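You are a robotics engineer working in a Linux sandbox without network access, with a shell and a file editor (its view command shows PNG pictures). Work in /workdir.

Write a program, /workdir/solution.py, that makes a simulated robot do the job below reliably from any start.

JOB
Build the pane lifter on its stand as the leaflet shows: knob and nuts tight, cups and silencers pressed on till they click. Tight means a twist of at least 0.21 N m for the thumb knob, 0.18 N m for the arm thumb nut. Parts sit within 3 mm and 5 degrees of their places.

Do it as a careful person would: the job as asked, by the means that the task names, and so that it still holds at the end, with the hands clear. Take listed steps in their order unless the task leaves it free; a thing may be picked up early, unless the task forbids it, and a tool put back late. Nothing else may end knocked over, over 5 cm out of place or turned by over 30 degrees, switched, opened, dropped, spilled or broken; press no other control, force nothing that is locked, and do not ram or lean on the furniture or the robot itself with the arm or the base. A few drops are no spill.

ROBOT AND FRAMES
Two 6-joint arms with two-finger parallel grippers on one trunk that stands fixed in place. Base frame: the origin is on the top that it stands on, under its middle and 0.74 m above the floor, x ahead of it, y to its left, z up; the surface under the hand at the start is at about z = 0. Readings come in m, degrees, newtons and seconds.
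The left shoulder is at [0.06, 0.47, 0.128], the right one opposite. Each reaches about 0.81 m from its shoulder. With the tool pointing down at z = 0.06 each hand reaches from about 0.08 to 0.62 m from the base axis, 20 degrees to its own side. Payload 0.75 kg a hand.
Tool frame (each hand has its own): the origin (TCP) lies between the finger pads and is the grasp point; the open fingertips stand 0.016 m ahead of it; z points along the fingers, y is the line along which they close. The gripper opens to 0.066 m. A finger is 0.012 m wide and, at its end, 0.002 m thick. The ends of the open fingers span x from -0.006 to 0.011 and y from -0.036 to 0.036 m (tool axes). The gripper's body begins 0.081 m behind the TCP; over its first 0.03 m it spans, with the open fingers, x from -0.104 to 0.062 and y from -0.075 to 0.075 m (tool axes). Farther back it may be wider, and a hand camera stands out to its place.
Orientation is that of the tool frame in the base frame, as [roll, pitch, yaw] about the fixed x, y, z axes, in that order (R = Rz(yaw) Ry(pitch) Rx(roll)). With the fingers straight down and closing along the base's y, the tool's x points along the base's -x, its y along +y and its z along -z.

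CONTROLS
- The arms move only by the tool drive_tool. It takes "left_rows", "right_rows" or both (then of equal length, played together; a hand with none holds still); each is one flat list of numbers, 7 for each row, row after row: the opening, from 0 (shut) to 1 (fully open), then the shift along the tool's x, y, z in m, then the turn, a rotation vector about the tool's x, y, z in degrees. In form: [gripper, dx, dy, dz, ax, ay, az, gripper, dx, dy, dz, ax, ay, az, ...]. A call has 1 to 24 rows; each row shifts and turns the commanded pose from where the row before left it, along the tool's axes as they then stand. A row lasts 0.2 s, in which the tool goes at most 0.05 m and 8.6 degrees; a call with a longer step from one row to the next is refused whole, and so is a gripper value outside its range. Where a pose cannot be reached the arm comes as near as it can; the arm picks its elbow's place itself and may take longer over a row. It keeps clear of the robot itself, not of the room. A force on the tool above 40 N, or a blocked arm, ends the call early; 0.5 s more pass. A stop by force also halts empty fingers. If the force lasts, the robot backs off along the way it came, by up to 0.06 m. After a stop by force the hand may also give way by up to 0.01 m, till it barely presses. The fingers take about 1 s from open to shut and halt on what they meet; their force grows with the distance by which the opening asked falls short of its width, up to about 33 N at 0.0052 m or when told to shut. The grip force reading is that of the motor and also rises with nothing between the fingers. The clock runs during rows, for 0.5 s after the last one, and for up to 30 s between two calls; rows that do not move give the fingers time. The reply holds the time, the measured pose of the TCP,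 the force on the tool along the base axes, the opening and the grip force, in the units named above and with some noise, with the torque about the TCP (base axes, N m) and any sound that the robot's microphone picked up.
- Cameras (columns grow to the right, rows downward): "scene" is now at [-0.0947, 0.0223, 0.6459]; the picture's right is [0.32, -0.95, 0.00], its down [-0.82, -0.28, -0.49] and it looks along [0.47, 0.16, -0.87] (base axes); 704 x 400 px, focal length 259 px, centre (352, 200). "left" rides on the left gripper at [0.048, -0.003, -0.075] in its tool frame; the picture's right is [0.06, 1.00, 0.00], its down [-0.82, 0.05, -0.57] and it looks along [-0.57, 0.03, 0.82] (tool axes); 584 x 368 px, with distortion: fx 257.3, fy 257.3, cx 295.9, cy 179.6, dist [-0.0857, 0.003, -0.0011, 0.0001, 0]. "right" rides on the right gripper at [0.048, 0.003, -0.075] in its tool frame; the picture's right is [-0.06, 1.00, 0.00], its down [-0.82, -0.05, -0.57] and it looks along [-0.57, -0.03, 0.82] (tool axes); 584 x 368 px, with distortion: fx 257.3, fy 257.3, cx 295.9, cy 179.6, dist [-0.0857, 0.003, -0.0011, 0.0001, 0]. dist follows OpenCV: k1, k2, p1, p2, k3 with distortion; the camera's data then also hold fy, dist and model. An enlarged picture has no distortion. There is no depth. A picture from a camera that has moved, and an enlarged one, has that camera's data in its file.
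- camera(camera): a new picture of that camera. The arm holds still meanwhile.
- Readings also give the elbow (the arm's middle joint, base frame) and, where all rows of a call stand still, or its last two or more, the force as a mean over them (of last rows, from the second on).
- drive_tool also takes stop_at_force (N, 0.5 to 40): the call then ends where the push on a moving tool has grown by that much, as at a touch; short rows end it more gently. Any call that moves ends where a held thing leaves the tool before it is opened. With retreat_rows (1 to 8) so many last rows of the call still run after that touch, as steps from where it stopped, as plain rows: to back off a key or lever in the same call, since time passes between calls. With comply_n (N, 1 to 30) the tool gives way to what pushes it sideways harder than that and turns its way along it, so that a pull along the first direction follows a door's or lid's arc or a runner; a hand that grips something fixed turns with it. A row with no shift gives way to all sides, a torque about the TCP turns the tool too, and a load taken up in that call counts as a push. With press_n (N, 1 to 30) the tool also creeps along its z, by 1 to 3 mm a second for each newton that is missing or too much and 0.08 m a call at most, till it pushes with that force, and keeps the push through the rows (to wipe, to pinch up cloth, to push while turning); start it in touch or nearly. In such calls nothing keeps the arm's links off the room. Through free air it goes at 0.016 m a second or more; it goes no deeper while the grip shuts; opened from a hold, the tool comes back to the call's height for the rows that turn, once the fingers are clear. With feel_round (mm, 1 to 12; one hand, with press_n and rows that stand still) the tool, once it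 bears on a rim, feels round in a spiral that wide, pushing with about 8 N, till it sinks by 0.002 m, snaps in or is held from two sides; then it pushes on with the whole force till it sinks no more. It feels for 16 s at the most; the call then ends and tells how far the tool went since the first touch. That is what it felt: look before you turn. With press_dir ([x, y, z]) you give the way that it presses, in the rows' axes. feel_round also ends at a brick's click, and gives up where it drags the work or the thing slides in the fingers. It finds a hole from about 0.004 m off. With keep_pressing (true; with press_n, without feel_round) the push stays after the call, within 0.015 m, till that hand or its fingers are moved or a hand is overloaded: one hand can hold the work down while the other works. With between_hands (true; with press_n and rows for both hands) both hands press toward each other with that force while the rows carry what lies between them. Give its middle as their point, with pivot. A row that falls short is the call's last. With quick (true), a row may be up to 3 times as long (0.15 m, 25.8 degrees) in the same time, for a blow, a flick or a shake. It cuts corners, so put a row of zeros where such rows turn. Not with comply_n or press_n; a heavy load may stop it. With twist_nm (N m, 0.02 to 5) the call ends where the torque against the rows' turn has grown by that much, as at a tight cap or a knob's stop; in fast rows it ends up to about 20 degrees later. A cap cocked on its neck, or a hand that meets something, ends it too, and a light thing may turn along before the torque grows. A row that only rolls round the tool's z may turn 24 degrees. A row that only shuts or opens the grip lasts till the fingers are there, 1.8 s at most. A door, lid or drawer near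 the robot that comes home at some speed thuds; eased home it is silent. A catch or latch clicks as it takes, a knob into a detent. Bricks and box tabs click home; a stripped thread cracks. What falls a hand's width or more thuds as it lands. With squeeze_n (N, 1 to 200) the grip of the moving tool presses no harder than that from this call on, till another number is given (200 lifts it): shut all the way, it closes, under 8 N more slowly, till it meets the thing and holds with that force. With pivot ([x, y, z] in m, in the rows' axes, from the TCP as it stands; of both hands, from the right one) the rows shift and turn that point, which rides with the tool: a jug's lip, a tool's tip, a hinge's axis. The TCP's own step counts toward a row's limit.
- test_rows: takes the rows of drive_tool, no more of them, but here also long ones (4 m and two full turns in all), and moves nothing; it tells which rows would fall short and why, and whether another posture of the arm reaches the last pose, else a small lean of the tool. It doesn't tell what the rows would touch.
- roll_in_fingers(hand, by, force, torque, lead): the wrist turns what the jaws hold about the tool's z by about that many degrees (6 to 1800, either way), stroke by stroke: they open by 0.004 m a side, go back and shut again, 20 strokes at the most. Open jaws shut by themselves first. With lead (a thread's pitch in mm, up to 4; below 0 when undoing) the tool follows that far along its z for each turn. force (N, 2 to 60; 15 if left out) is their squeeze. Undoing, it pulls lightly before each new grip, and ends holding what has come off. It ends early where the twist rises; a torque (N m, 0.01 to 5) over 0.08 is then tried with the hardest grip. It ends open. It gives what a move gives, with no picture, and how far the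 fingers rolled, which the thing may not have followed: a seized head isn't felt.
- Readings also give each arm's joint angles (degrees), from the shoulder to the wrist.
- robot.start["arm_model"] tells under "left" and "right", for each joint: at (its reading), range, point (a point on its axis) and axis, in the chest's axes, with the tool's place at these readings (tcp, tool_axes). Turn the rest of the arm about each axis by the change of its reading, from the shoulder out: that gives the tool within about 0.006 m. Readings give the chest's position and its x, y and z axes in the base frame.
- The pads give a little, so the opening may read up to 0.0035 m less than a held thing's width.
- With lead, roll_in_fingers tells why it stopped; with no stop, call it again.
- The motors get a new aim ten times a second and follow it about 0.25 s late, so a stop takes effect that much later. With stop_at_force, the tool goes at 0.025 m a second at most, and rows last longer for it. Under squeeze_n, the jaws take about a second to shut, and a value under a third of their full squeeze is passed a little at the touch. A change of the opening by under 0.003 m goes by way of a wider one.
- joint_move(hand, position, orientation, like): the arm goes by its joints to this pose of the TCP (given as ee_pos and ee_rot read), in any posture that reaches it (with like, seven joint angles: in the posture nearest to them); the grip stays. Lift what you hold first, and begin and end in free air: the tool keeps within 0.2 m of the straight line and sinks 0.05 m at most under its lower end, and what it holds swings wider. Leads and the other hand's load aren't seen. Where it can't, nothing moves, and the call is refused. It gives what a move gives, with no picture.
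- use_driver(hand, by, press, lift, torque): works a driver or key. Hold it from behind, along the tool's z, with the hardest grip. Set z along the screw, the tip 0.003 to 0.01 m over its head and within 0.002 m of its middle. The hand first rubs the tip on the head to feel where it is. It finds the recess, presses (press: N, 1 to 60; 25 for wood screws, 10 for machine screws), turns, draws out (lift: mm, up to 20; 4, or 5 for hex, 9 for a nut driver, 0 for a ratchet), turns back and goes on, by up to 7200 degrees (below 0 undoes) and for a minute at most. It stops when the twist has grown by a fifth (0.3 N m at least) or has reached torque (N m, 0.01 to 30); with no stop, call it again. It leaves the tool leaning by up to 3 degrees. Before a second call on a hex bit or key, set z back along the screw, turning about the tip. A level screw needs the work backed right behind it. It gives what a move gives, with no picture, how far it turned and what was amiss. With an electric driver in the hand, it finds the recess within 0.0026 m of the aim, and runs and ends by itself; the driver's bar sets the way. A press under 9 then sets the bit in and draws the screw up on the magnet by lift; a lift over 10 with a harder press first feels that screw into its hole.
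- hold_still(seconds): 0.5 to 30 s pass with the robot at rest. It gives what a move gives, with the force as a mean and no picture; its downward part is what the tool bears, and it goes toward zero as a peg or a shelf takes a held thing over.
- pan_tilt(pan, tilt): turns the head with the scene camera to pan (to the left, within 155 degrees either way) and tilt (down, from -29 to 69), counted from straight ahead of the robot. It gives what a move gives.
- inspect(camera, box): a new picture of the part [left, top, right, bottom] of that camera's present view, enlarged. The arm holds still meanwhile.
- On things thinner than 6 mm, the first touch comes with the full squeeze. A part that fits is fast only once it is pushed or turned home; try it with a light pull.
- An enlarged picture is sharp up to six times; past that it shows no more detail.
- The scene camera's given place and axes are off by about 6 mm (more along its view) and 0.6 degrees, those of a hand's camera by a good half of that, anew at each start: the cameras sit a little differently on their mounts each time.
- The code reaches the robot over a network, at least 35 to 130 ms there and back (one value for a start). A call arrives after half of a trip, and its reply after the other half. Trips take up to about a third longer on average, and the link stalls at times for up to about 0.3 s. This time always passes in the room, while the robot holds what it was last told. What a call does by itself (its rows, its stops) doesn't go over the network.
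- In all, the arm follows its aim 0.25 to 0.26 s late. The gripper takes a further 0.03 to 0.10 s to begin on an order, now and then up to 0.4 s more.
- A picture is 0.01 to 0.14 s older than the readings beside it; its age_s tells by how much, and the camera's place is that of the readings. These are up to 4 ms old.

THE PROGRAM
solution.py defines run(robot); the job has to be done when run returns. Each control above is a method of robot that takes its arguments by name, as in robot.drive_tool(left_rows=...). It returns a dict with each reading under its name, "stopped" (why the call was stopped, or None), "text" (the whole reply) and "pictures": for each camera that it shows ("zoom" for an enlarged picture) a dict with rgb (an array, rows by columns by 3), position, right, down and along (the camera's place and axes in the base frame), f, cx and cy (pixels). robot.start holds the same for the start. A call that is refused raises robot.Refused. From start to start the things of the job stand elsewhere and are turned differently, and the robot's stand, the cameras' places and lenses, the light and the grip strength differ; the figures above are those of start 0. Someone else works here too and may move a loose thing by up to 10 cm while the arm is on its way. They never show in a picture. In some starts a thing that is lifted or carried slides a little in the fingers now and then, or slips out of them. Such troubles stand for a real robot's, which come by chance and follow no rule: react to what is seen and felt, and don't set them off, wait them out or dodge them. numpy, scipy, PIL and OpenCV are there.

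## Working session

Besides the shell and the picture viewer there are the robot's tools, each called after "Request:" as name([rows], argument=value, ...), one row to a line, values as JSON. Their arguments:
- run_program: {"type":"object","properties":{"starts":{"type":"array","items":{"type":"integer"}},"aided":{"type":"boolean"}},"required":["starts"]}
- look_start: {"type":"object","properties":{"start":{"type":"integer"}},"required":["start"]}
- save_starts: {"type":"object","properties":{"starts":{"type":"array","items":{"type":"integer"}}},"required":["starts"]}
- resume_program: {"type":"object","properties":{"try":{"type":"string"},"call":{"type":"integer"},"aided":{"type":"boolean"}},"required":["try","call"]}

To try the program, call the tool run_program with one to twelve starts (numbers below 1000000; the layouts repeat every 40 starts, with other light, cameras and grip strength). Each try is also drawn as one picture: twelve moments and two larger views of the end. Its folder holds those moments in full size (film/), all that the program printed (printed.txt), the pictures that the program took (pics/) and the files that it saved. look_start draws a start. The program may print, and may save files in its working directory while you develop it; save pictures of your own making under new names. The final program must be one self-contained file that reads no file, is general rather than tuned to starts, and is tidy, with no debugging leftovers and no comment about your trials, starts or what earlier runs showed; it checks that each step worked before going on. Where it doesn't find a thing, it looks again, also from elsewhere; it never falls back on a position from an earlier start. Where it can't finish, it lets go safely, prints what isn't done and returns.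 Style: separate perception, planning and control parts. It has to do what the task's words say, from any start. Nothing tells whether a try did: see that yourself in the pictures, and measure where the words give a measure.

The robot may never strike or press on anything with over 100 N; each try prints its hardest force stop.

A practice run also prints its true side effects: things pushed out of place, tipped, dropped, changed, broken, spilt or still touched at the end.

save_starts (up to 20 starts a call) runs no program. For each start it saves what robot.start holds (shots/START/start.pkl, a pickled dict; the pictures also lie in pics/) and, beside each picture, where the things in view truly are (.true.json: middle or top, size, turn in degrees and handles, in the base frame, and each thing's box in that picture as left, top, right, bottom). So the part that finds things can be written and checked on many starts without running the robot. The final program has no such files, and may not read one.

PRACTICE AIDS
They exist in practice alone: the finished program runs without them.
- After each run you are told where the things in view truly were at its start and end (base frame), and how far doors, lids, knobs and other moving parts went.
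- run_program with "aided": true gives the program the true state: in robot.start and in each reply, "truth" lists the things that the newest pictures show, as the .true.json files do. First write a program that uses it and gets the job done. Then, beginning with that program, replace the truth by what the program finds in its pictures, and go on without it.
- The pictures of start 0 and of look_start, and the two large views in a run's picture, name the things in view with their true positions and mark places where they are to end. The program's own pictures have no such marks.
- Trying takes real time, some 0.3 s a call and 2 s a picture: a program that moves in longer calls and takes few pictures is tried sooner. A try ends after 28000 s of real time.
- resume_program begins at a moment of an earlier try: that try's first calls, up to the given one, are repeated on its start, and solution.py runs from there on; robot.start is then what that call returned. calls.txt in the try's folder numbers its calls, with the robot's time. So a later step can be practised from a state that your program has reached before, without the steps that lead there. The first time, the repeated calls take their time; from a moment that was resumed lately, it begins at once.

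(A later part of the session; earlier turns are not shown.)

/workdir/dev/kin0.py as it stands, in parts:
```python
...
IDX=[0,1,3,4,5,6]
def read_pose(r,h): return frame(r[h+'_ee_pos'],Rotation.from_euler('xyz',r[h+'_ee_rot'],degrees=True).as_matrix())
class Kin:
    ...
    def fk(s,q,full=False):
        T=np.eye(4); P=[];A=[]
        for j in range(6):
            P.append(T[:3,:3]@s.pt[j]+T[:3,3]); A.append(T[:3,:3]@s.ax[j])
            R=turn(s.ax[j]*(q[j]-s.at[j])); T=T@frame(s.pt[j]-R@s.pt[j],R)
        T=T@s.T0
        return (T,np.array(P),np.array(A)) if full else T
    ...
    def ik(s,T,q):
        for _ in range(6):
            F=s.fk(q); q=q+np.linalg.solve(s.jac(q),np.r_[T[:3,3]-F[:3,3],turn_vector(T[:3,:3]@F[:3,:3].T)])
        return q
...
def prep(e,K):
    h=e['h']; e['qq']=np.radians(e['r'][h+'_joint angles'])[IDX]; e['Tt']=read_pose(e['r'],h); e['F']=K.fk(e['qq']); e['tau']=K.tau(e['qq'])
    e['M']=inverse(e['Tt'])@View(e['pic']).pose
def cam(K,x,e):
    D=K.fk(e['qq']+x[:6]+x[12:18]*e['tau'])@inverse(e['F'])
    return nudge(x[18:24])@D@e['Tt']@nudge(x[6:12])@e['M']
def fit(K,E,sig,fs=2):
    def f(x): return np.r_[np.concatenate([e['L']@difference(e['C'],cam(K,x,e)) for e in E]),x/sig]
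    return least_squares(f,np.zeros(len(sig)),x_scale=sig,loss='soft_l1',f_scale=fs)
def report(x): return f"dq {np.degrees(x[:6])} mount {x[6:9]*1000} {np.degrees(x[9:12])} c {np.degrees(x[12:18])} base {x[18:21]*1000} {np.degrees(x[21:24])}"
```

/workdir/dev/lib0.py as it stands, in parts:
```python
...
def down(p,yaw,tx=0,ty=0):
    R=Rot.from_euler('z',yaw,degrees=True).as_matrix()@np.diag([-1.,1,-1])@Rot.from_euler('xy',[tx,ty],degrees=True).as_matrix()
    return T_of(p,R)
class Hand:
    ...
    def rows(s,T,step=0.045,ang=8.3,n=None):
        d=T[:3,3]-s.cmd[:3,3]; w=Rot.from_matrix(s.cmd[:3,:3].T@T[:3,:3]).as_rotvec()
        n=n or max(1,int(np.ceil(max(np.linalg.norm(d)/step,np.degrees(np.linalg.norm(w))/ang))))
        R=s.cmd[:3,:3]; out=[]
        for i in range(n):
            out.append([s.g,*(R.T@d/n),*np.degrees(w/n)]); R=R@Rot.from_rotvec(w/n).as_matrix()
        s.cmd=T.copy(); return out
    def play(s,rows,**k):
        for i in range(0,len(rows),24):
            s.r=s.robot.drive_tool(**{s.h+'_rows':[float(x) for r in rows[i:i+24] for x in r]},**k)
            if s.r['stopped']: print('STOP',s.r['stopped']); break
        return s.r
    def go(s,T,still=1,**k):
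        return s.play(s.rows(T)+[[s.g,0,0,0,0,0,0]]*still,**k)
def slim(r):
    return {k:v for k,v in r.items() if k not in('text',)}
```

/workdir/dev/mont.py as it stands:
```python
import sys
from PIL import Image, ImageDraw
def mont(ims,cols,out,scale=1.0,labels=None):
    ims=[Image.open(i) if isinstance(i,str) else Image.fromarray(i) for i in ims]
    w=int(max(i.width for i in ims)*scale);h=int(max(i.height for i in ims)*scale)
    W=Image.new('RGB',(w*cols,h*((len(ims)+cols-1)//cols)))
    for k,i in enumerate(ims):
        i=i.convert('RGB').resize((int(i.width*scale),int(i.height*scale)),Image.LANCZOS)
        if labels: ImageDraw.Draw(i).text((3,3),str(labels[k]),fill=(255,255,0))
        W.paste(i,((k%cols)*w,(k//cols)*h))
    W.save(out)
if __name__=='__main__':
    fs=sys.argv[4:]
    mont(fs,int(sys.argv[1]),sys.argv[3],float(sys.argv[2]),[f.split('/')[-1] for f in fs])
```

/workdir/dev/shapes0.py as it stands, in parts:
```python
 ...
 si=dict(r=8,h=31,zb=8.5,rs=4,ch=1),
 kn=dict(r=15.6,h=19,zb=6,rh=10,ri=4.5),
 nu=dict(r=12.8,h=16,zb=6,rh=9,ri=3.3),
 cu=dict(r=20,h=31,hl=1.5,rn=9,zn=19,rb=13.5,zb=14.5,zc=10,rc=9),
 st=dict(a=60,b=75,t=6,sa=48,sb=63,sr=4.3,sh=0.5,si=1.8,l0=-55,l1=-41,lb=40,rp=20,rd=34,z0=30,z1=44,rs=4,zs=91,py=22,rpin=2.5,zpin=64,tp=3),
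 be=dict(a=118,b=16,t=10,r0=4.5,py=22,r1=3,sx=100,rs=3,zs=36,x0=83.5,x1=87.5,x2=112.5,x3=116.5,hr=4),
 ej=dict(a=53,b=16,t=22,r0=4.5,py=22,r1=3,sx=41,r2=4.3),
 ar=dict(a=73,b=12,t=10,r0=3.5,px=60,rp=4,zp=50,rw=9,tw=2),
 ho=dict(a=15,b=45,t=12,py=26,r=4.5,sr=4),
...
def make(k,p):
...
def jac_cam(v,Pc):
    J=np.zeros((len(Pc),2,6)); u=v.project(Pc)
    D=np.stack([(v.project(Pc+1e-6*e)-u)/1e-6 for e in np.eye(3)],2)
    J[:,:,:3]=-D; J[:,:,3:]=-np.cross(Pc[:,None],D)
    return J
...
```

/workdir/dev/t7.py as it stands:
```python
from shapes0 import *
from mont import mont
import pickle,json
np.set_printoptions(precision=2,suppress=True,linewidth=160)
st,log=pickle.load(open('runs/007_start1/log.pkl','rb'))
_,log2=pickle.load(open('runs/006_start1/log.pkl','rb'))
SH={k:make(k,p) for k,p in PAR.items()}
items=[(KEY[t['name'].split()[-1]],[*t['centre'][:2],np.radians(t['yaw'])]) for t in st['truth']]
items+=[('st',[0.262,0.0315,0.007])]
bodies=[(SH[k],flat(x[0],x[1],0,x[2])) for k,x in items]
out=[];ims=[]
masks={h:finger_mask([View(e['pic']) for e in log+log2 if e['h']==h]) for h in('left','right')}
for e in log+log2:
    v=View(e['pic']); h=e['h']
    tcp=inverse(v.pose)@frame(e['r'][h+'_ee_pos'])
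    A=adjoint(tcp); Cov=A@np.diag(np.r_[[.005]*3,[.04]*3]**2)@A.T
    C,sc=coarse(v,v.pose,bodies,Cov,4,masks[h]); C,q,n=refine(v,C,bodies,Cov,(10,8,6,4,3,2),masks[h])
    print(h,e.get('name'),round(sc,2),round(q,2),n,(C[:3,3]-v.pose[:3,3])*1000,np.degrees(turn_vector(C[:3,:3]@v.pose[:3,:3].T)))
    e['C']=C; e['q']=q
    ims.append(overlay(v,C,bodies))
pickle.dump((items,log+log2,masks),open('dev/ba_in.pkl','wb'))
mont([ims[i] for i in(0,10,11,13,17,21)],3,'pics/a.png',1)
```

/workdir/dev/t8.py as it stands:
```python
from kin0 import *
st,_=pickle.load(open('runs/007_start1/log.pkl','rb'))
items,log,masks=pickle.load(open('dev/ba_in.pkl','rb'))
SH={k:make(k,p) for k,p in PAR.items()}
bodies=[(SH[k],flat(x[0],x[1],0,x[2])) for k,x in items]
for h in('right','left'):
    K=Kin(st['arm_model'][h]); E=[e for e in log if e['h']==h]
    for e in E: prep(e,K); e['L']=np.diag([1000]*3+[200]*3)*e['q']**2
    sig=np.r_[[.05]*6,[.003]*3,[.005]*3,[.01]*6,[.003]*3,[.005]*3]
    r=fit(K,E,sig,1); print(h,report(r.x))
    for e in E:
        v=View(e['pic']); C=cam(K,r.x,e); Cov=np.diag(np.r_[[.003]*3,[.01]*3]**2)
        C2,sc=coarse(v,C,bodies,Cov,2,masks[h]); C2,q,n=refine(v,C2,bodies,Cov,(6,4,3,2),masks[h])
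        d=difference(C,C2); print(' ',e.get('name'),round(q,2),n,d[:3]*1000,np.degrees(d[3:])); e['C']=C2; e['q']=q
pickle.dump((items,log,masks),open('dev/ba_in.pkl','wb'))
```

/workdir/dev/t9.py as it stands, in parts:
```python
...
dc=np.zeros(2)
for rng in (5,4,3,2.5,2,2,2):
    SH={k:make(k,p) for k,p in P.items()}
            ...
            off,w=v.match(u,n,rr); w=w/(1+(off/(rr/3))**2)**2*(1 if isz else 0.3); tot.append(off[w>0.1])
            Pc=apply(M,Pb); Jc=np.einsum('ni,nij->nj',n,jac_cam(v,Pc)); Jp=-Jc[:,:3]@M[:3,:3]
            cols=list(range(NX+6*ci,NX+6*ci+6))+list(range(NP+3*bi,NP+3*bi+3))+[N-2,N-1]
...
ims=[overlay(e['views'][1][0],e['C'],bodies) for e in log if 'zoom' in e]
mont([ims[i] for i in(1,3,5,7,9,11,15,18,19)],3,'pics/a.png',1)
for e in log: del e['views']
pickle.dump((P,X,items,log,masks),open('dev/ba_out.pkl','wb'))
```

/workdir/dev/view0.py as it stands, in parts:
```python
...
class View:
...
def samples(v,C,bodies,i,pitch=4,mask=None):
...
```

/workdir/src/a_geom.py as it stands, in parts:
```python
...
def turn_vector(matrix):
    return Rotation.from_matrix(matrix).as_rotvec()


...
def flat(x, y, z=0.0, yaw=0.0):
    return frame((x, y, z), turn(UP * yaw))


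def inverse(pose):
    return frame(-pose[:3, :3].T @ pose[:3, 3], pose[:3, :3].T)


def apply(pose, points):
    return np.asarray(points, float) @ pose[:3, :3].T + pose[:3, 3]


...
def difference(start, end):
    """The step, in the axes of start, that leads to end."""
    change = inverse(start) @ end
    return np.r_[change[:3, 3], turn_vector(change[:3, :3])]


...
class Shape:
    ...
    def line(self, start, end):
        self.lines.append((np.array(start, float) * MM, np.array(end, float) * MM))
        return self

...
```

View /workdir/pics/a.png

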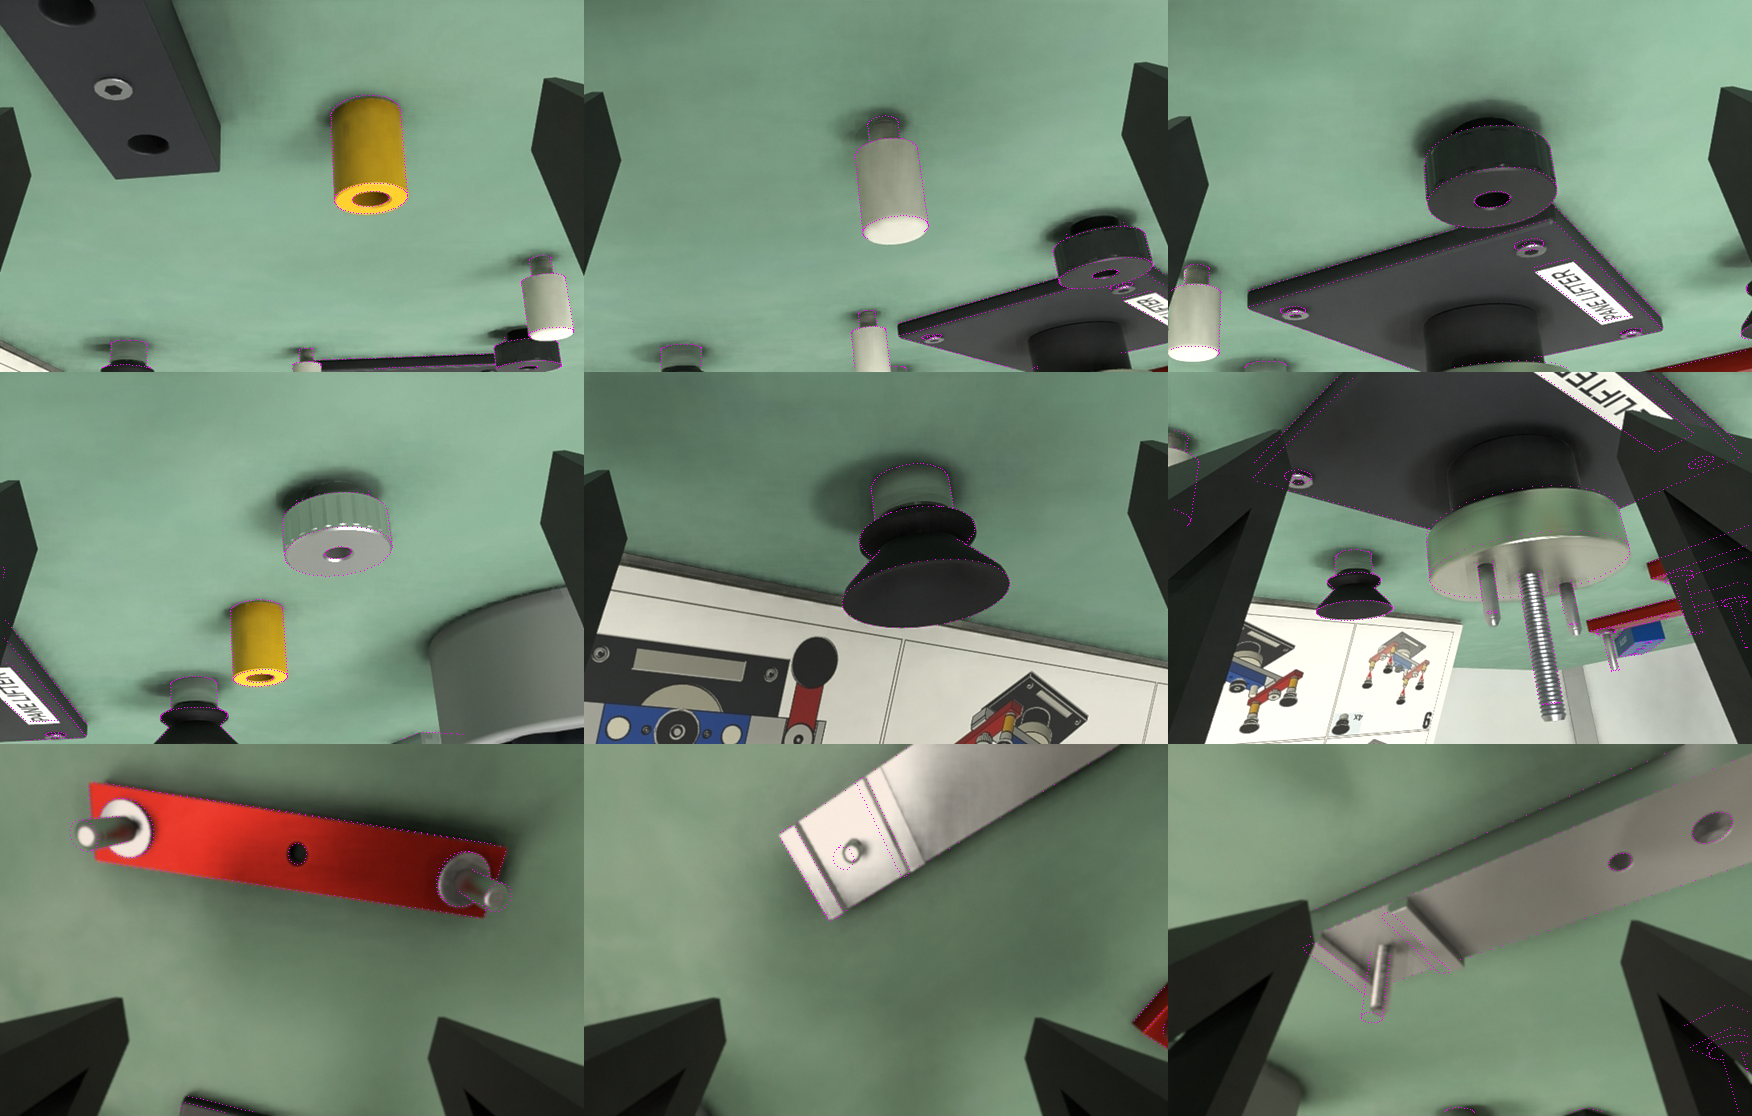

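```bash
cd /workdir; python3 - <<'EOF'
import re
s=open('dev/shapes0.py').read()
s=s.replace("be=dict(a=118,b=16,t=10,r0=4.5,py=22,r1=3,sx=100,rs=3,zs=36,x0=83.5,x1=87.5,x2=112.5,x3=116.5,hr=4)","be=dict(a=118,b=16,t=11,r0=4.5,py=22,r1=3,sx=98,rs=3,zs=36,x0=79.5,x1=85,x2=111,x3=117.5,hr=4)")
s=s.replace("z0=30,z1=44,rs=4,zs=91,py=22,rpin=2.5,zpin=64","z0=34,z1=48.5,rs=3.8,zs=92,py=22,rpin=2.5,zpin=66").replace("sr=4.3,sh=0.5,si=1.8,l0=-55,l1=-41","sr=4.8,sh=1,si=2,l0=-54.5,l1=-39.5").replace("t=10,r0=3.5,px=60,rp=4,zp=50,rw=9,tw=2","t=11,r0=3.3,px=60,rp=4,zp=50,rw=9,tw=3").replace("rn=9,zn=19,rb=13.5,zb=14.5,zc=10,rc=9","rn=10,zn=19,rb=14,zb=14.5,zc=11,rc=10").replace("h=19,zb=6","h=19,zb=7").replace("h=16,zb=6","h=16,zb=7").replace("ri=4.8","ri=4.5")
open('dev/shapes0.py','w').write(s)
s=open('dev/t7.py').read().replace("[0.262,0.0315,0.007]","[0.2607,0.0304,0.002]");open('dev/t7.py','w').write(s)
s=open('dev/t8.py').read().replace("SH={k","items[-1]=('st',[0.2607,0.0304,0.002])\nSH={k");open('dev/t8.py','w').write(s)
s=open('dev/t9.py').read().replace("(5,4,3,2.5,2,2,2)","(6,5,4,4,3,3,2.5,2,2,2)").replace("FIX={","FIX={('ej','t'),('kn','h'),('nu','h'),('ar','zp'),('be','zs'),").replace("(1,3,5,7,9,11,15,18,19)","(10,11,21,17,18,19)");open('dev/t9.py','w').write(s)
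EOF
export OMP_NUM_THREADS=1; python3 dev/t8.py >/dev/null; python3 dev/t9.py | tail -12
cat > dev/t10.py <<'EOF'
from kin0 import *
st,_=pickle.load(open('runs/007_start1/log.pkl','rb'))
P,X,items,log,masks=pickle.load(open('dev/ba_out.pkl','rb'))
SH={k:make(k,p) for k,p in P.items()}
bodies=[(SH[k],flat(x[0],x[1],0,x[2])) for (k,_),x in zip(items,X)]
for h in('right','left'):
    K=Kin(st['arm_model'][h]); E=[e for e in log if e['h']==h]
    for e in E:
        prep(e,K); v=View(e['pic']); C=e['C']
        S=[samples(v,C,bodies,i,4,masks[h]) for i in range(len(bodies))]
        Pc=np.vstack([apply(inverse(C)@b[1],s[0]) for b,s in zip(bodies,S)]); n=np.vstack([s[2] for s in S])
        J=np.einsum('ni,nij->nj',n,jac_cam(v,Pc)); Cv=np.linalg.inv(J.T@J/1.5**2)+np.diag(np.r_[[.0003]*3,[.0005]*3]**2)
        e['L']=np.linalg.cholesky(np.linalg.inv(Cv)).T
    for name,sig in (('all',np.r_[[.05]*6,[.003]*3,[.005]*3,[.01]*6,[.003]*3,[.005]*3]),('nobase',np.r_[[.05]*6,[.003]*3,[.005]*3,[.01]*6,[1e-5]*6]),('nosag',np.r_[[.05]*6,[.003]*3,[.005]*3,[1e-6]*6,[.003]*3,[.005]*3])):
        r=fit(K,E,sig,2); print(h,name,round(r.cost,1),len(E),report(r.x))
        if name=='all':
          for e in E:
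            C=cam(K,r.x,e); Tc=C@inverse(e['M']); Tm=e['C']@inverse(e['M'])
            print('  ',e.get('name'),(Tm[:3,3]-Tc[:3,3])*1000,np.degrees(turn_vector(Tm[:3,:3]@Tc[:3,:3].T)),np.linalg.norm(e['L']@difference(e['C'],C)).round(1))
EOF
python3 dev/t10.py
```

```text
2 0.35279737614038786 20049 [-0.01 -0.08]
sl r=8.80 h=24.00 ri=4.41
si r=7.90 h=31.00 zb=9.26 rs=3.88 ch=0.98
kn r=15.82 h=19.00 zb=7.65 rh=10.00 ri=4.09
nu r=12.98 h=16.00 zb=6.90 rh=9.00 ri=3.25
cu r=19.77 h=31.00 hl=1.50 rn=10.45(0.22) zn=19.54(0.24) rb=14.23 zb=14.62 zc=12.08(0.26) rc=9.91
st a=59.76 b=74.80 t=6.69 sa=47.35 sb=62.46 sr=4.78 sh=1.55 si=2.03 l0=-54.03 l1=-39.25 lb=40.66(0.14) rp=20.00 rd=33.99 z0=33.93 z1=49.27 rs=3.60 zs=92.51(0.11) py=22.10 rpin=2.42 zpin=66.75(0.16) tp=3.00
be a=117.79(0.56) b=16.21 t=11.60 r0=4.47 py=22.05(0.12) r1=2.88 sx=97.63(0.19) rs=2.56 zs=36.00 x0=77.93(0.16) x1=84.45(0.17) x2=111.45(0.21) x3=117.71(0.22) hr=3.61(0.17)
ej a=52.85(0.16) b=15.82 t=22.00 r0=4.37 py=22.25(0.12) r1=2.94 sx=41.24(0.14) r2=4.17
ar a=72.82 b=11.96 t=11.00 r0=3.29 px=60.11 rp=3.83 zp=50.00 rw=8.92 tw=3.71(0.14)
ho a=15.00 b=45.00 t=12.00 py=26.00 r=4.50 sr=4.00
[260.61  30.04   1.85]
right all 113.2 28 dq [-1.04 -0.13  0.19  4.04 -1.24  1.38] mount [-0.11 -2.31  3.88] [ 0.21 -0.05  0.01] c [ 0.    0.   -0.04 -0.26  0.11  0.01] base [-2.41 -3.59  2.33] [ 0.19  0.04 -0.22]
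   sleeve [ 1.   -0.38 -3.01] [0.14 0.53 0.2 ] 9.6
   sleeve [-0.22 -0.05  0.4 ] [-0.   -0.07  0.08] 2.6
   silencer [-0.33  0.29  0.16] [-0.03 -0.06 -0.08] 2.2
   silencer [-0.43  0.27  0.16] [-0.02 -0.04  0.03] 1.8
   knob [-0.07 -0.41  0.68] [-0.1   0.03 -0.14] 4.1
   knob [-0.31  0.15  0.59] [-0.11 -0.09  0.02] 2.9
   nut [ 0.27 -0.24  1.06] [-0.09  0.38  0.02] 4.7
   nut [ 0.38 -0.1   0.17] [0.02 0.17 0.05] 2.0
   cup [ 0.84  0.8  -1.24] [0.02 0.81 0.15] 5.3
   cup [ 0.54  0.69 -0.32] [ 0.09 -0.18 -0.06] 3.0
   stand [-0.27 -0.5  -0.18] [ 0.13 -0.08 -0.11] 3.6
   stand [-0.22 -1.23  0.1 ] [-0.01 -0.09  0.07] 4.6
   holder [ 2.79 -0.35  0.04] [0.28 1.09 0.13] 4.5
   None [-0.94  0.83 -0.13] [-0.14 -0.23 -0.08] 2.3
   None [-0.05  0.41  0.14] [-0.03 -0.01 -0.01] 0.9
   None [ 0.07 -0.61 -0.38] [ 0.09 -0.05 -0.01] 1.7
   None [-0.11 -0.55 -0.42] [ 0.09 -0.08 -0.02] 2.2
   None [ 0.09 -0.28 -0.89] [ 0.11 -0.19  0.01] 3.7
   None [ 0.22 -0.28 -0.41] [ 0.12 -0.01  0.01] 2.5
   None [ 0.28  0.03 -0.04] [ 0.02  0.09 -0.04] 1.5
   None [-0.21  0.11 -0.13] [ 0.14  0.07 -0.02] 2.6
   None [ 1.24 -1.23  0.65] [ 0.61  0.32 -0.21] 2.1
   None [-0.29  0.11 -0.24] [ 0.02 -0.13  0.1 ] 1.4
   None [0.36 0.06 0.94] [-0.04  0.01  0.05] 2.2
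   None [-0.13  0.34  0.14] [-0.05 -0.02 -0.04] 1.2
   None [-0.01  0.27 -0.24] [-0.06 -0.05 -0.01] 1.2
   None [-0.29  0.16 -0.2 ] [-0.01 -0.06 -0.06] 1.1
   None [-1.14  1.02  0.77] [-0.16 -0.38  0.03] 1.7
right nobase 394.7 28 dq [-1.07 -1.32  0.55  4.07 -1.21  1.58] mount [ 0.72 -2.67  3.36] [ 0.09 -0.16  0.  ] c [ 0.    0.05  0.12 -0.36  0.19  0.  ] base [-0.   -0.01 -0.  ] [ 0.  0. -0.]
right nosag 115.5 28 dq [-1.04 -0.11  0.06  4.04 -1.24  1.39] mount [-0.1  -2.29  3.62] [ 0.21 -0.05  0.  ] c [ 0. -0. -0. -0.  0.  0.] base [-2.35 -3.49  2.22] [ 0.22  0.02 -0.22]
left all 125.6 24 dq [-1.01 -0.37  0.96  2.11  2.28  2.79] mount [ 1.15  2.33 -3.6 ] [ 0.12 -0.04 -0.02] c [ 0.    0.01 -0.19 -0.82 -0.85  0.  ] base [ 5.92  3.74 -2.75] [ 0.28  0.14 -0.31]
   ejector [ 0.49 -0.96 -1.29] [0.32 0.25 0.07] 3.4
   ejector [-1.21 -0.93  2.64] [1.32 0.64 0.94] 15.9
   arm [ 0.45  0.2  -0.56] [0.04 0.14 0.  ] 3.1
   arm [ 0.29 -0.11 -0.29] [-0.21  0.05 -0.09] 3.8
   beam [-0.27  0.03  0.36] [0.09 0.08 0.02] 2.4
   beam2 [-0.05  0.37  0.35] [-0.11  0.21 -0.04] 2.5
   beam2 [-0.72  0.08 -0.31] [ 0.12 -0.16  0.08] 3.3
   stand [ 0.13 -0.4   0.26] [ 0.27  0.01 -0.04] 2.6
   stand [ 0.22 -0.06  0.21] [-0.01 -0.02 -0.04] 1.3
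   None [0.36 0.87 0.28] [-0.06 -0.04 -0.06] 2.4
   None [-0.24  0.29  0.65] [ 0.02  0.04 -0.06] 2.5
   None [ 0.04 -0.45  1.07] [0.14 0.08 0.01] 3.6
   None [-0.21 -0.4   0.26] [ 0.1  -0.08  0.  ] 2.3
   None [ 0.22  0.26 -0.2 ] [-0.2  -0.05 -0.08] 2.8
   None [-0.55 -0.11 -0.58] [-0.09 -0.33 -0.13] 5.0
   None [ 0.14 -0.18  0.22] [ 0.04 -0.04  0.08] 2.2
   None [0.06 0.04 0.1 ] [-0.03 -0.06  0.05] 1.2
   None [-0.58  1.44 -0.51] [-0.52 -0.08  0.08] 3.2
   None [-0.09  0.89 -2.35] [-0.5  -0.33 -0.05] 5.3
   None [ 0.25 -0.37 -0.02] [0.08 0.01 0.02] 2.0
   None [-0.23  0.38 -0.36] [-0.05 -0.02 -0.04] 1.6
   None [0.02 0.42 0.03] [-0.15  0.01 -0.02] 2.4
   None [1.91 1.35 0.12] [-0.25  0.37 -0.05] 2.9
   None [-1.04 -0.41  0.53] [ 0.07 -0.2   0.1 ] 1.3
left nobase 651.5 24 dq [-1.6   0.3   2.08  1.99  2.14  1.94] mount [-0.12  4.24 -3.99] [ 0.13  0.01 -0.01] c [-0.   -0.   -0.59 -0.01 -2.82 -0.  ] base [ 0.01  0.   -0.  ] [ 0.  0. -0.]
left nosag 134.8 24 dq [-1.01 -0.21  0.37  2.11  2.16  2.79] mount [ 1.18  2.34 -2.71] [ 0.12 -0.05 -0.02] c [-0. -0. -0. -0. -0.  0.] base [ 6.08  3.6  -0.73] [ 0.2   0.08 -0.32]
```

View /workdir/pics/a.png

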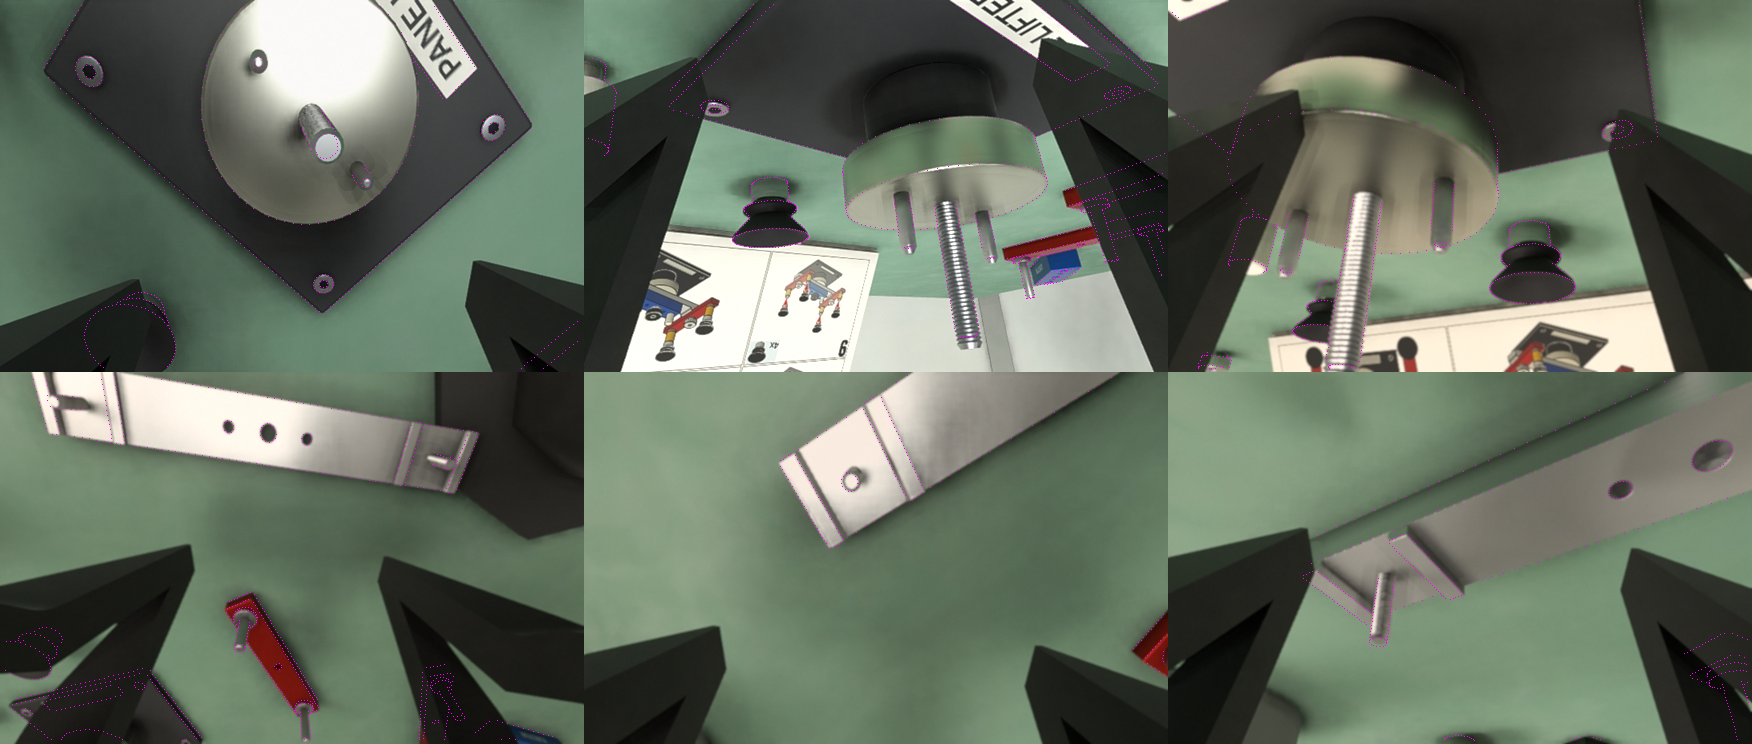

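```bash
cd /workdir; cat > solution.py <<'EOF'
import sys; sys.path.insert(0,'/workdir/dev')
from lib0 import *
from kin0 import Kin, IDX
def run(robot):
    log=[]; fr=[]
    L,R=Hand(robot,'left'),Hand(robot,'right')
    L.go(down([0.3,0.4,0.25],0)); R.go(down([0.25,-0.25,0.12],0))
    for g in (1,0.75,0.5,0.25,0.1):
        for H in (R,L):
            H.g=g; r=H.play([[g,0,0,0,0,0,0]]*2)
            p=robot.camera(camera=H.h)['pictures'][H.h]
            z=robot.inspect(camera=H.h,box=[200,100,395,223])['pictures']['zoom']
            log.append(dict(h=H.h,name='g',r=slim(r),pic=p,zoom=z))
    R.g=0.5; L.g=1
    R.go(down([0.25,-0.12,0.18],0))
    L.go(down([0.25,0.17,0.25],-90,0,-55))
    for yaw in (0,90):
        r=R.go(down([0.25,-0.12,0.18],yaw),still=2)
        p=robot.camera(camera='left')['pictures']['left']
        z=robot.inspect(camera='left',box=[200,150,395,273])['pictures']['zoom']
        log.append(dict(h='left',name='side',r=slim(r),pic=p,zoom=z))
    L.go(down([0.3,0.4,0.25],0))
    K=Kin(robot.start['arm_model']['right']); rng=np.random.default_rng(0)
    for T in (down([0.25,0.0,0.13],60),down([0.3,-0.25,0.08],20)):
        r=R.go(T,still=2); q=K.ik(T,np.radians(r['right_joint angles'])[IDX])
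        fr.append(('start',R.cmd.copy(),slim(r)))
        for sg in (1,-1,1):
            for i in range(12):
                q=q+sg*np.radians(0.1)*np.array([1,1,-1,1,1,1])
                r=R.go(K.fk(q),still=0); fr.append(('ramp',R.cmd.copy(),slim(r)))
        q0=q.copy()
        for i in range(25):
            q=q0+np.radians(rng.uniform(-.8,.8,6))
            r=R.go(K.fk(q),still=1); fr.append(('rand',R.cmd.copy(),slim(r)))
            if i%5==0: r=R.go(K.fk(q),still=2); fr.append(('wait',R.cmd.copy(),slim(r)))
        for i in range(10):
            q=q0+np.radians(rng.uniform(-.8,.8,6)); rows=[]
            for a in ((.8,-.7,.6,-.5,.4,-.3,.2,-.1,0) if i<5 else (.7,.7,-.5,-.5,.35,.35,-.25,-.25,.15,.15,0)): rows+=R.rows(K.fk(q+np.radians(a)*np.array([1,1,1,1,-1,1])))
            r=R.play(rows); fr.append(('dither',R.cmd.copy(),slim(r)))
    pickle.dump((slim(robot.start),log,fr),open('log.pkl','wb'))
EOF
```

```text
(no output)
```

Request:
run_program(starts=[1])

```text
start 1: the program ran to its end; ended at 215 s after 195 calls; force stops 0; side effects: none; picture: runs/008_start1/film.png
truly, at the start (base frame, m): main beam middle [0.052, 0.273, 0.018], turned -113.0 degrees; vacuum ejector middle [0.431, 0.462, 0.011], turned 52.0 degrees; cross arm middle [0.225, 0.225, 0.025], turned 98.0 degrees; buffer sleeve middle [0.279, -0.322, 0.012], turned 124.0 degrees; buffer sleeve middle [0.118, -0.034, 0.012], turned 125.0 degrees; cross arm middle [0.353, 0.363, 0.025], turned -94.0 degrees; buffer sleeve middle [0.204, -0.439, 0.012], turned 6.0 degrees; buffer sleeve middle [0.382, -0.407, 0.012], turned -171.0 degrees; thumb knob middle [0.202, -0.09, 0.01], turned 177.0 degrees; arm thumb nut middle [0.515, -0.304, 0.008], turned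 -133.0 degrees; exhaust silencer middle [0.318, -0.071, 0.016], turned 79.0 degrees; bellows suction cup middle [0.144, 0.045, 0.016], turned 131.0 degrees; bellows suction cup middle [0.382, 0.04, 0.016], turned 131.0 degrees; arm thumb nut middle [0.1, -0.107, 0.008], turned -178.0 degrees; exhaust silencer middle [0.214, -0.204, 0.016], turned 110.0 degrees; bellows suction cup middle [0.413, -0.099, 0.016], turned -44.0 degrees
truly, at the end (base frame, m): main beam middle [0.052, 0.273, 0.018], turned -113.0 degrees; vacuum ejector middle [0.431, 0.462, 0.011], turned 52.0 degrees; cross arm middle [0.225, 0.225, 0.025], turned 98.0 degrees; buffer sleeve middle [0.279, -0.322, 0.012], turned 124.0 degrees; buffer sleeve middle [0.118, -0.034, 0.012], turned 125.0 degrees; cross arm middle [0.353, 0.363, 0.025], turned -94.0 degrees; buffer sleeve middle [0.204, -0.439, 0.012], turned 6.0 degrees; buffer sleeve middle [0.382, -0.407, 0.012], turned -171.0 degrees; thumb knob middle [0.202, -0.09, 0.01], turned 177.0 degrees; arm thumb nut middle [0.515, -0.304, 0.008], turned -133.0 degrees; exhaust silencer middle [0.318, -0.071, 0.016], turned 79.0 degrees; bellows suction cup middle [0.144, 0.045, 0.016], turned 131.0 degrees; bellows suction cup middle [0.382, 0.04, 0.016], turned 131.0 degrees; arm thumb nut middle [0.1, -0.107, 0.008], turned -178.0 degrees; exhaust silencer middle [0.214, -0.204, 0.016], turned 110.0 degrees; bellows suction cup middle [0.413, -0.099, 0.016], turned -44.0 degrees
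```

```bash
cd /workdir; cat > dev/t11.py <<'EOF'
from kin0 import *
from mont import mont
st,log,fr=pickle.load(open('runs/008_start1/log.pkl','rb'))
K=Kin(st['arm_model']['right'])
rows=[]
for name,C,r in fr:
    q0=np.radians(r['right_joint angles'])[IDX]; T=read_pose(r,'right')
    q=K.ik(T,q0); qc=K.ik(C,q0); rows.append((name,np.degrees(q),np.degrees(qc),(T[:3,3]-C[:3,3])*1000,np.degrees(q-q0)))
print('ik - reading',np.mean([r[4] for r in rows],0),np.std([r[4] for r in rows],0))
img=np.full((900,1500,3),255,np.uint8)
col={'ramp':(0,0,255),'rand':(255,0,0),'wait':(0,160,0),'dither':(200,0,200),'start':(0,0,0)}
for j in range(6):
    y0=75+150*j
    for k in(-.5,-.25,0,.25,.5): cv2.line(img,(0,int(y0-k*110)),(1500,int(y0-k*110)),(150,150,150) if k==0 else (225,225,225),1)
    for i,r in enumerate(rows):
        e=r[2][j]-r[1][j]; mv=r[1][j]-rows[i-1][1][j]
        c=(int(10+i*9.4),int(y0-e*110))
        if abs(mv)<0.06: cv2.circle(img,c,3,col[r[0]],1)
        else: cv2.drawMarker(img,c,col[r[0]],cv2.MARKER_TRIANGLE_UP if mv>0 else cv2.MARKER_TRIANGLE_DOWN,7,2)
cv2.imwrite('pics/a.png',img[...,::-1])
for r in rows:
    if r[0]=='dither': print(r[3],end=' ')
mont([log[0]['zoom']['rgb'][::1],log[4]['zoom']['rgb'],log[8]['zoom']['rgb'],log[4]['pic']['rgb'],log[-2]['pic']['rgb'],log[-1]['pic']['rgb']],3,'pics/b.png',1)
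EOF
python3 dev/t11.py
```

```text
ik - reading [-0.    0.    0.    0.   -0.01 -0.01] [0.03 0.04 0.06 0.04 0.05 0.05]
[  1.09  -1.13 -11.51] [  2.27  -0.82 -10.61] [ 2.87 -2.86 -3.53] [ 2.29 -1.58 -7.28] [ 2.67 -1.08 -5.86] [ 0.66 -1.22 -8.58] [ 2.69 -0.92 -9.43] [ 2.48 -2.05 -8.59] [ 3.   -0.96 -5.89] [ 2.35 -1.81 -7.72] [ 1.04 -1.14 -1.6 ] [ 2.11 -0.49 -0.44] [ 1.4  -1.61 -0.13] [-0.37 -1.54 -2.98] [ 1.62 -0.13  0.05] [ 1.97  0.54 -1.67] [ 0.73 -2.26 -2.18] [ 0.45 -1.88 -1.36] [ 1.06 -0.87  0.34] [ 1.84 -1.06 -2.6 ] 
```

View /workdir/pics/a.png

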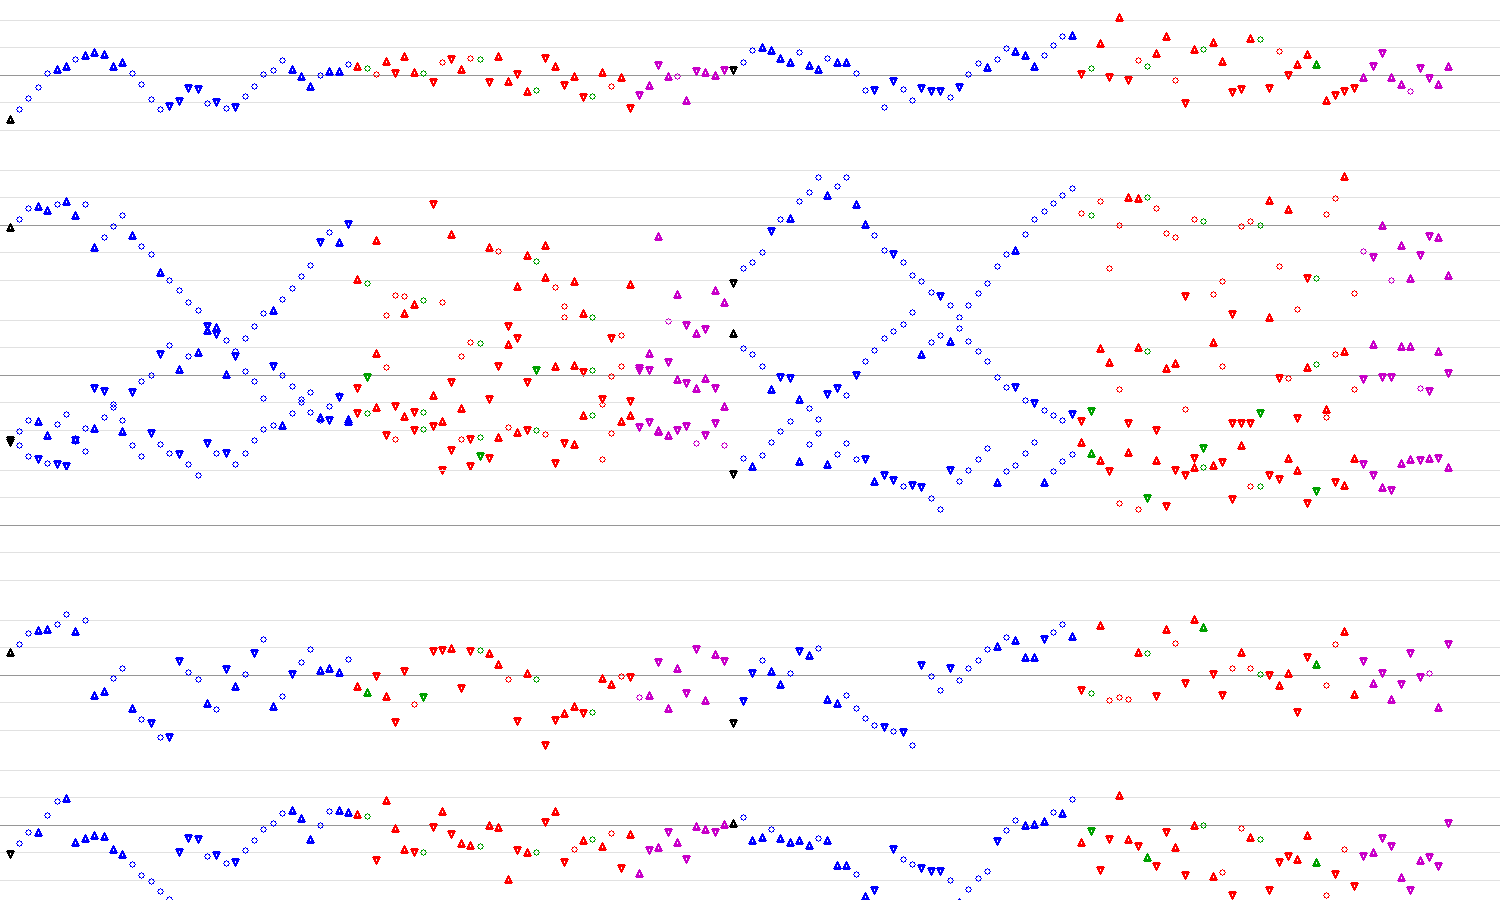

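View /workdir/pics/b.png

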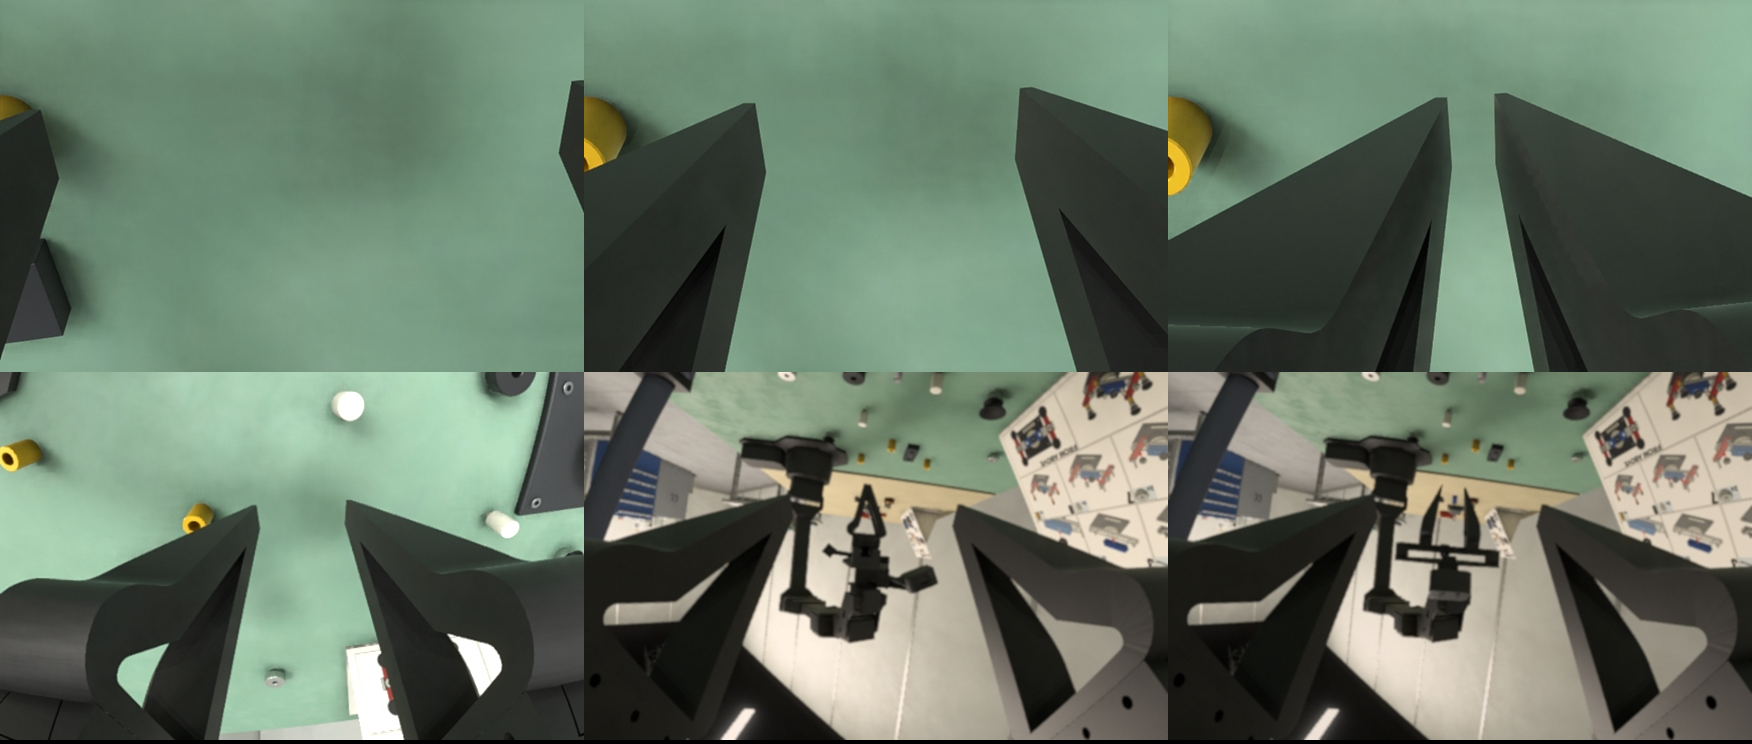

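```bash
cd /workdir; cat > dev/t12.py <<'EOF'
from kin0 import *
st,log,fr=pickle.load(open('runs/008_start1/log.pkl','rb'))
K=Kin(st['arm_model']['right'])
q00=None
for name,C,r in fr[:37]:
    q0=np.radians(r['right_joint angles'])[IDX]; T=read_pose(r,'right')
    q=K.ik(T,q0); qc=K.ik(C,q0)
    if q00 is None: q00=qc; print(np.degrees(qc))
    print(np.degrees(qc-q00)[0].round(1),np.degrees(q-q00),r['right_ft_force'])
for e in log[:10:2]: print(e['r']['right_gripper_width'],{k:e['zoom'][k] for k in('f','cx','cy')})
EOF
python3 dev/t12.py; python3 dev/mont.py 2 1.2 pics/a.png $(ls runs/008_start1/pics/*zoom.png | tail -2)
```

```text
[67.99 31.6  62.72  0.01 85.72  7.94]
0.0 [ 0.41  0.03  0.59 -0.75 -0.21  0.27] [-6.3, -14.6, -3.5]
0.1 [ 0.41  0.05  0.54 -0.75 -0.17  0.27] [-5.6, -10.9, -1.9]
0.2 [ 0.41  0.05  0.54 -0.75 -0.17  0.27] [-3.9, -9.7, -2.1]
0.3 [ 0.42  0.13  0.46 -0.64 -0.1   0.37] [-5.8, -13.5, -2.2]
0.4 [ 0.38  0.27  0.41 -0.41 -0.01  0.31] [-5.9, -14.6, -3.2]
0.5 [ 0.45  0.31  0.31 -0.41  0.04  0.28] [-4.1, -10.4, -2.5]
0.6 [ 0.53  0.38  0.23 -0.41  0.05  0.36] [-2.5, -8.3, -0.9]
0.7 [ 0.56  0.61 -0.1  -0.07  0.31  0.86] [-5.1, -14.6, -3.4]
0.8 [ 0.62  0.62 -0.1  -0.07  0.31  0.92] [-3.3, -10.0, -1.6]
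0.9 [ 0.7   1.11 -0.78  0.02  1.09  1.  ] [-6.3, -15.6, -3.2]
1.0 [ 0.81  1.11 -0.85  0.02  1.15  1.11] [-5.1, -14.5, -4.0]
1.1 [ 1.03  1.12 -0.83  0.03  1.13  1.32] [-2.7, -5.3, 0.3]
1.2 [ 1.09  1.11 -0.79  0.35  1.14  1.46] [-4.6, -13.7, -3.3]
1.1 [ 1.08  1.19 -0.94  0.38  1.41  1.46] [-5.6, -14.8, -4.1]
1.0 [ 1.08  1.19 -0.94  0.38  1.41  1.46] [-2.3, -6.7, 0.1]
0.9 [ 1.12  1.17 -0.9   0.07  1.34  1.42] [-0.5, -3.1, 0.3]
0.8 [ 1.11  1.23 -0.99  0.07  1.37  1.4 ] [-1.7, -5.7, 0.7]
0.7 [ 0.98  1.2  -0.96  0.05  1.27  1.38] [-5.0, -12.8, -3.8]
0.6 [ 0.85  1.2  -0.65 -0.04  0.47  0.85] [3.5, 10.1, 3.7]
0.5 [ 0.62  1.21 -0.67 -0.05  0.48  0.62] [0.1, 1.6, -0.2]
0.4 [ 0.53  1.18 -0.6  -0.05  0.44  0.53] [0.8, 2.5, -0.5]
0.3 [ 0.56  1.26 -0.74 -0.45  0.56  0.58] [1.6, 6.1, -0.1]
0.2 [ 0.45  1.2  -0.63 -0.45  0.51  0.48] [0.6, 2.1, -1.2]
0.1 [ 0.41  1.15 -0.1  -0.55  0.05  0.45] [4.2, 14.3, 1.9]
0.0 [ 0.3   1.15 -0.17 -0.55  0.11  0.34] [5.5, 14.5, 3.0]
0.1 [ 0.3   1.13 -0.13 -0.55  0.09  0.34] [2.8, 6.2, 0.2]
0.2 [ 0.3   1.12 -0.14 -0.56  0.01  0.35] [5.1, 12.3, 2.8]
0.3 [ 0.3   1.1  -0.08 -0.56 -0.03  0.34] [5.0, 12.2, 2.7]
0.4 [ 0.36  1.18 -0.48 -0.5   0.69  0.39] [-4.6, -11.3, -3.7]
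0.5 [ 0.37  1.17 -0.49 -0.41  0.69  0.39] [-1.0, -2.9, -1.2]
0.6 [ 0.55  1.18 -0.5  -0.42  0.6   0.47] [-0.1, 0.4, 0.1]
0.7 [ 0.71  1.17 -0.48 -0.41  0.59  0.64] [-0.8, -2.1, -1.1]
0.8 [ 0.9   1.16 -0.46 -0.41  0.57  0.93] [0.3, -0.5, 0.8]
0.9 [ 0.91  1.06 -0.48 -0.08  0.86  0.91] [-5.2, -15.1, -3.4]
1.0 [ 0.97  1.07 -0.59 -0.08  0.94  0.87] [-4.2, -12.7, -2.7]
1.1 [ 1.06  1.25 -0.9  -0.08  1.07  0.97] [-4.1, -11.3, -1.4]
1.2 [ 1.1   1.19 -0.77  0.24  1.06  1.09] [-5.1, -14.1, -3.5]
0.0659 {'f': 754.8, 'cx': 287.0, 'cy': 240.3}
0.0498 {'f': 754.8, 'cx': 287.0, 'cy': 240.3}
0.0332 {'f': 754.8, 'cx': 287.0, 'cy': 240.3}
0.017 {'f': 754.8, 'cx': 287.0, 'cy': 240.3}
0.0057 {'f': 754.8, 'cx': 287.0, 'cy': 240.3}
```

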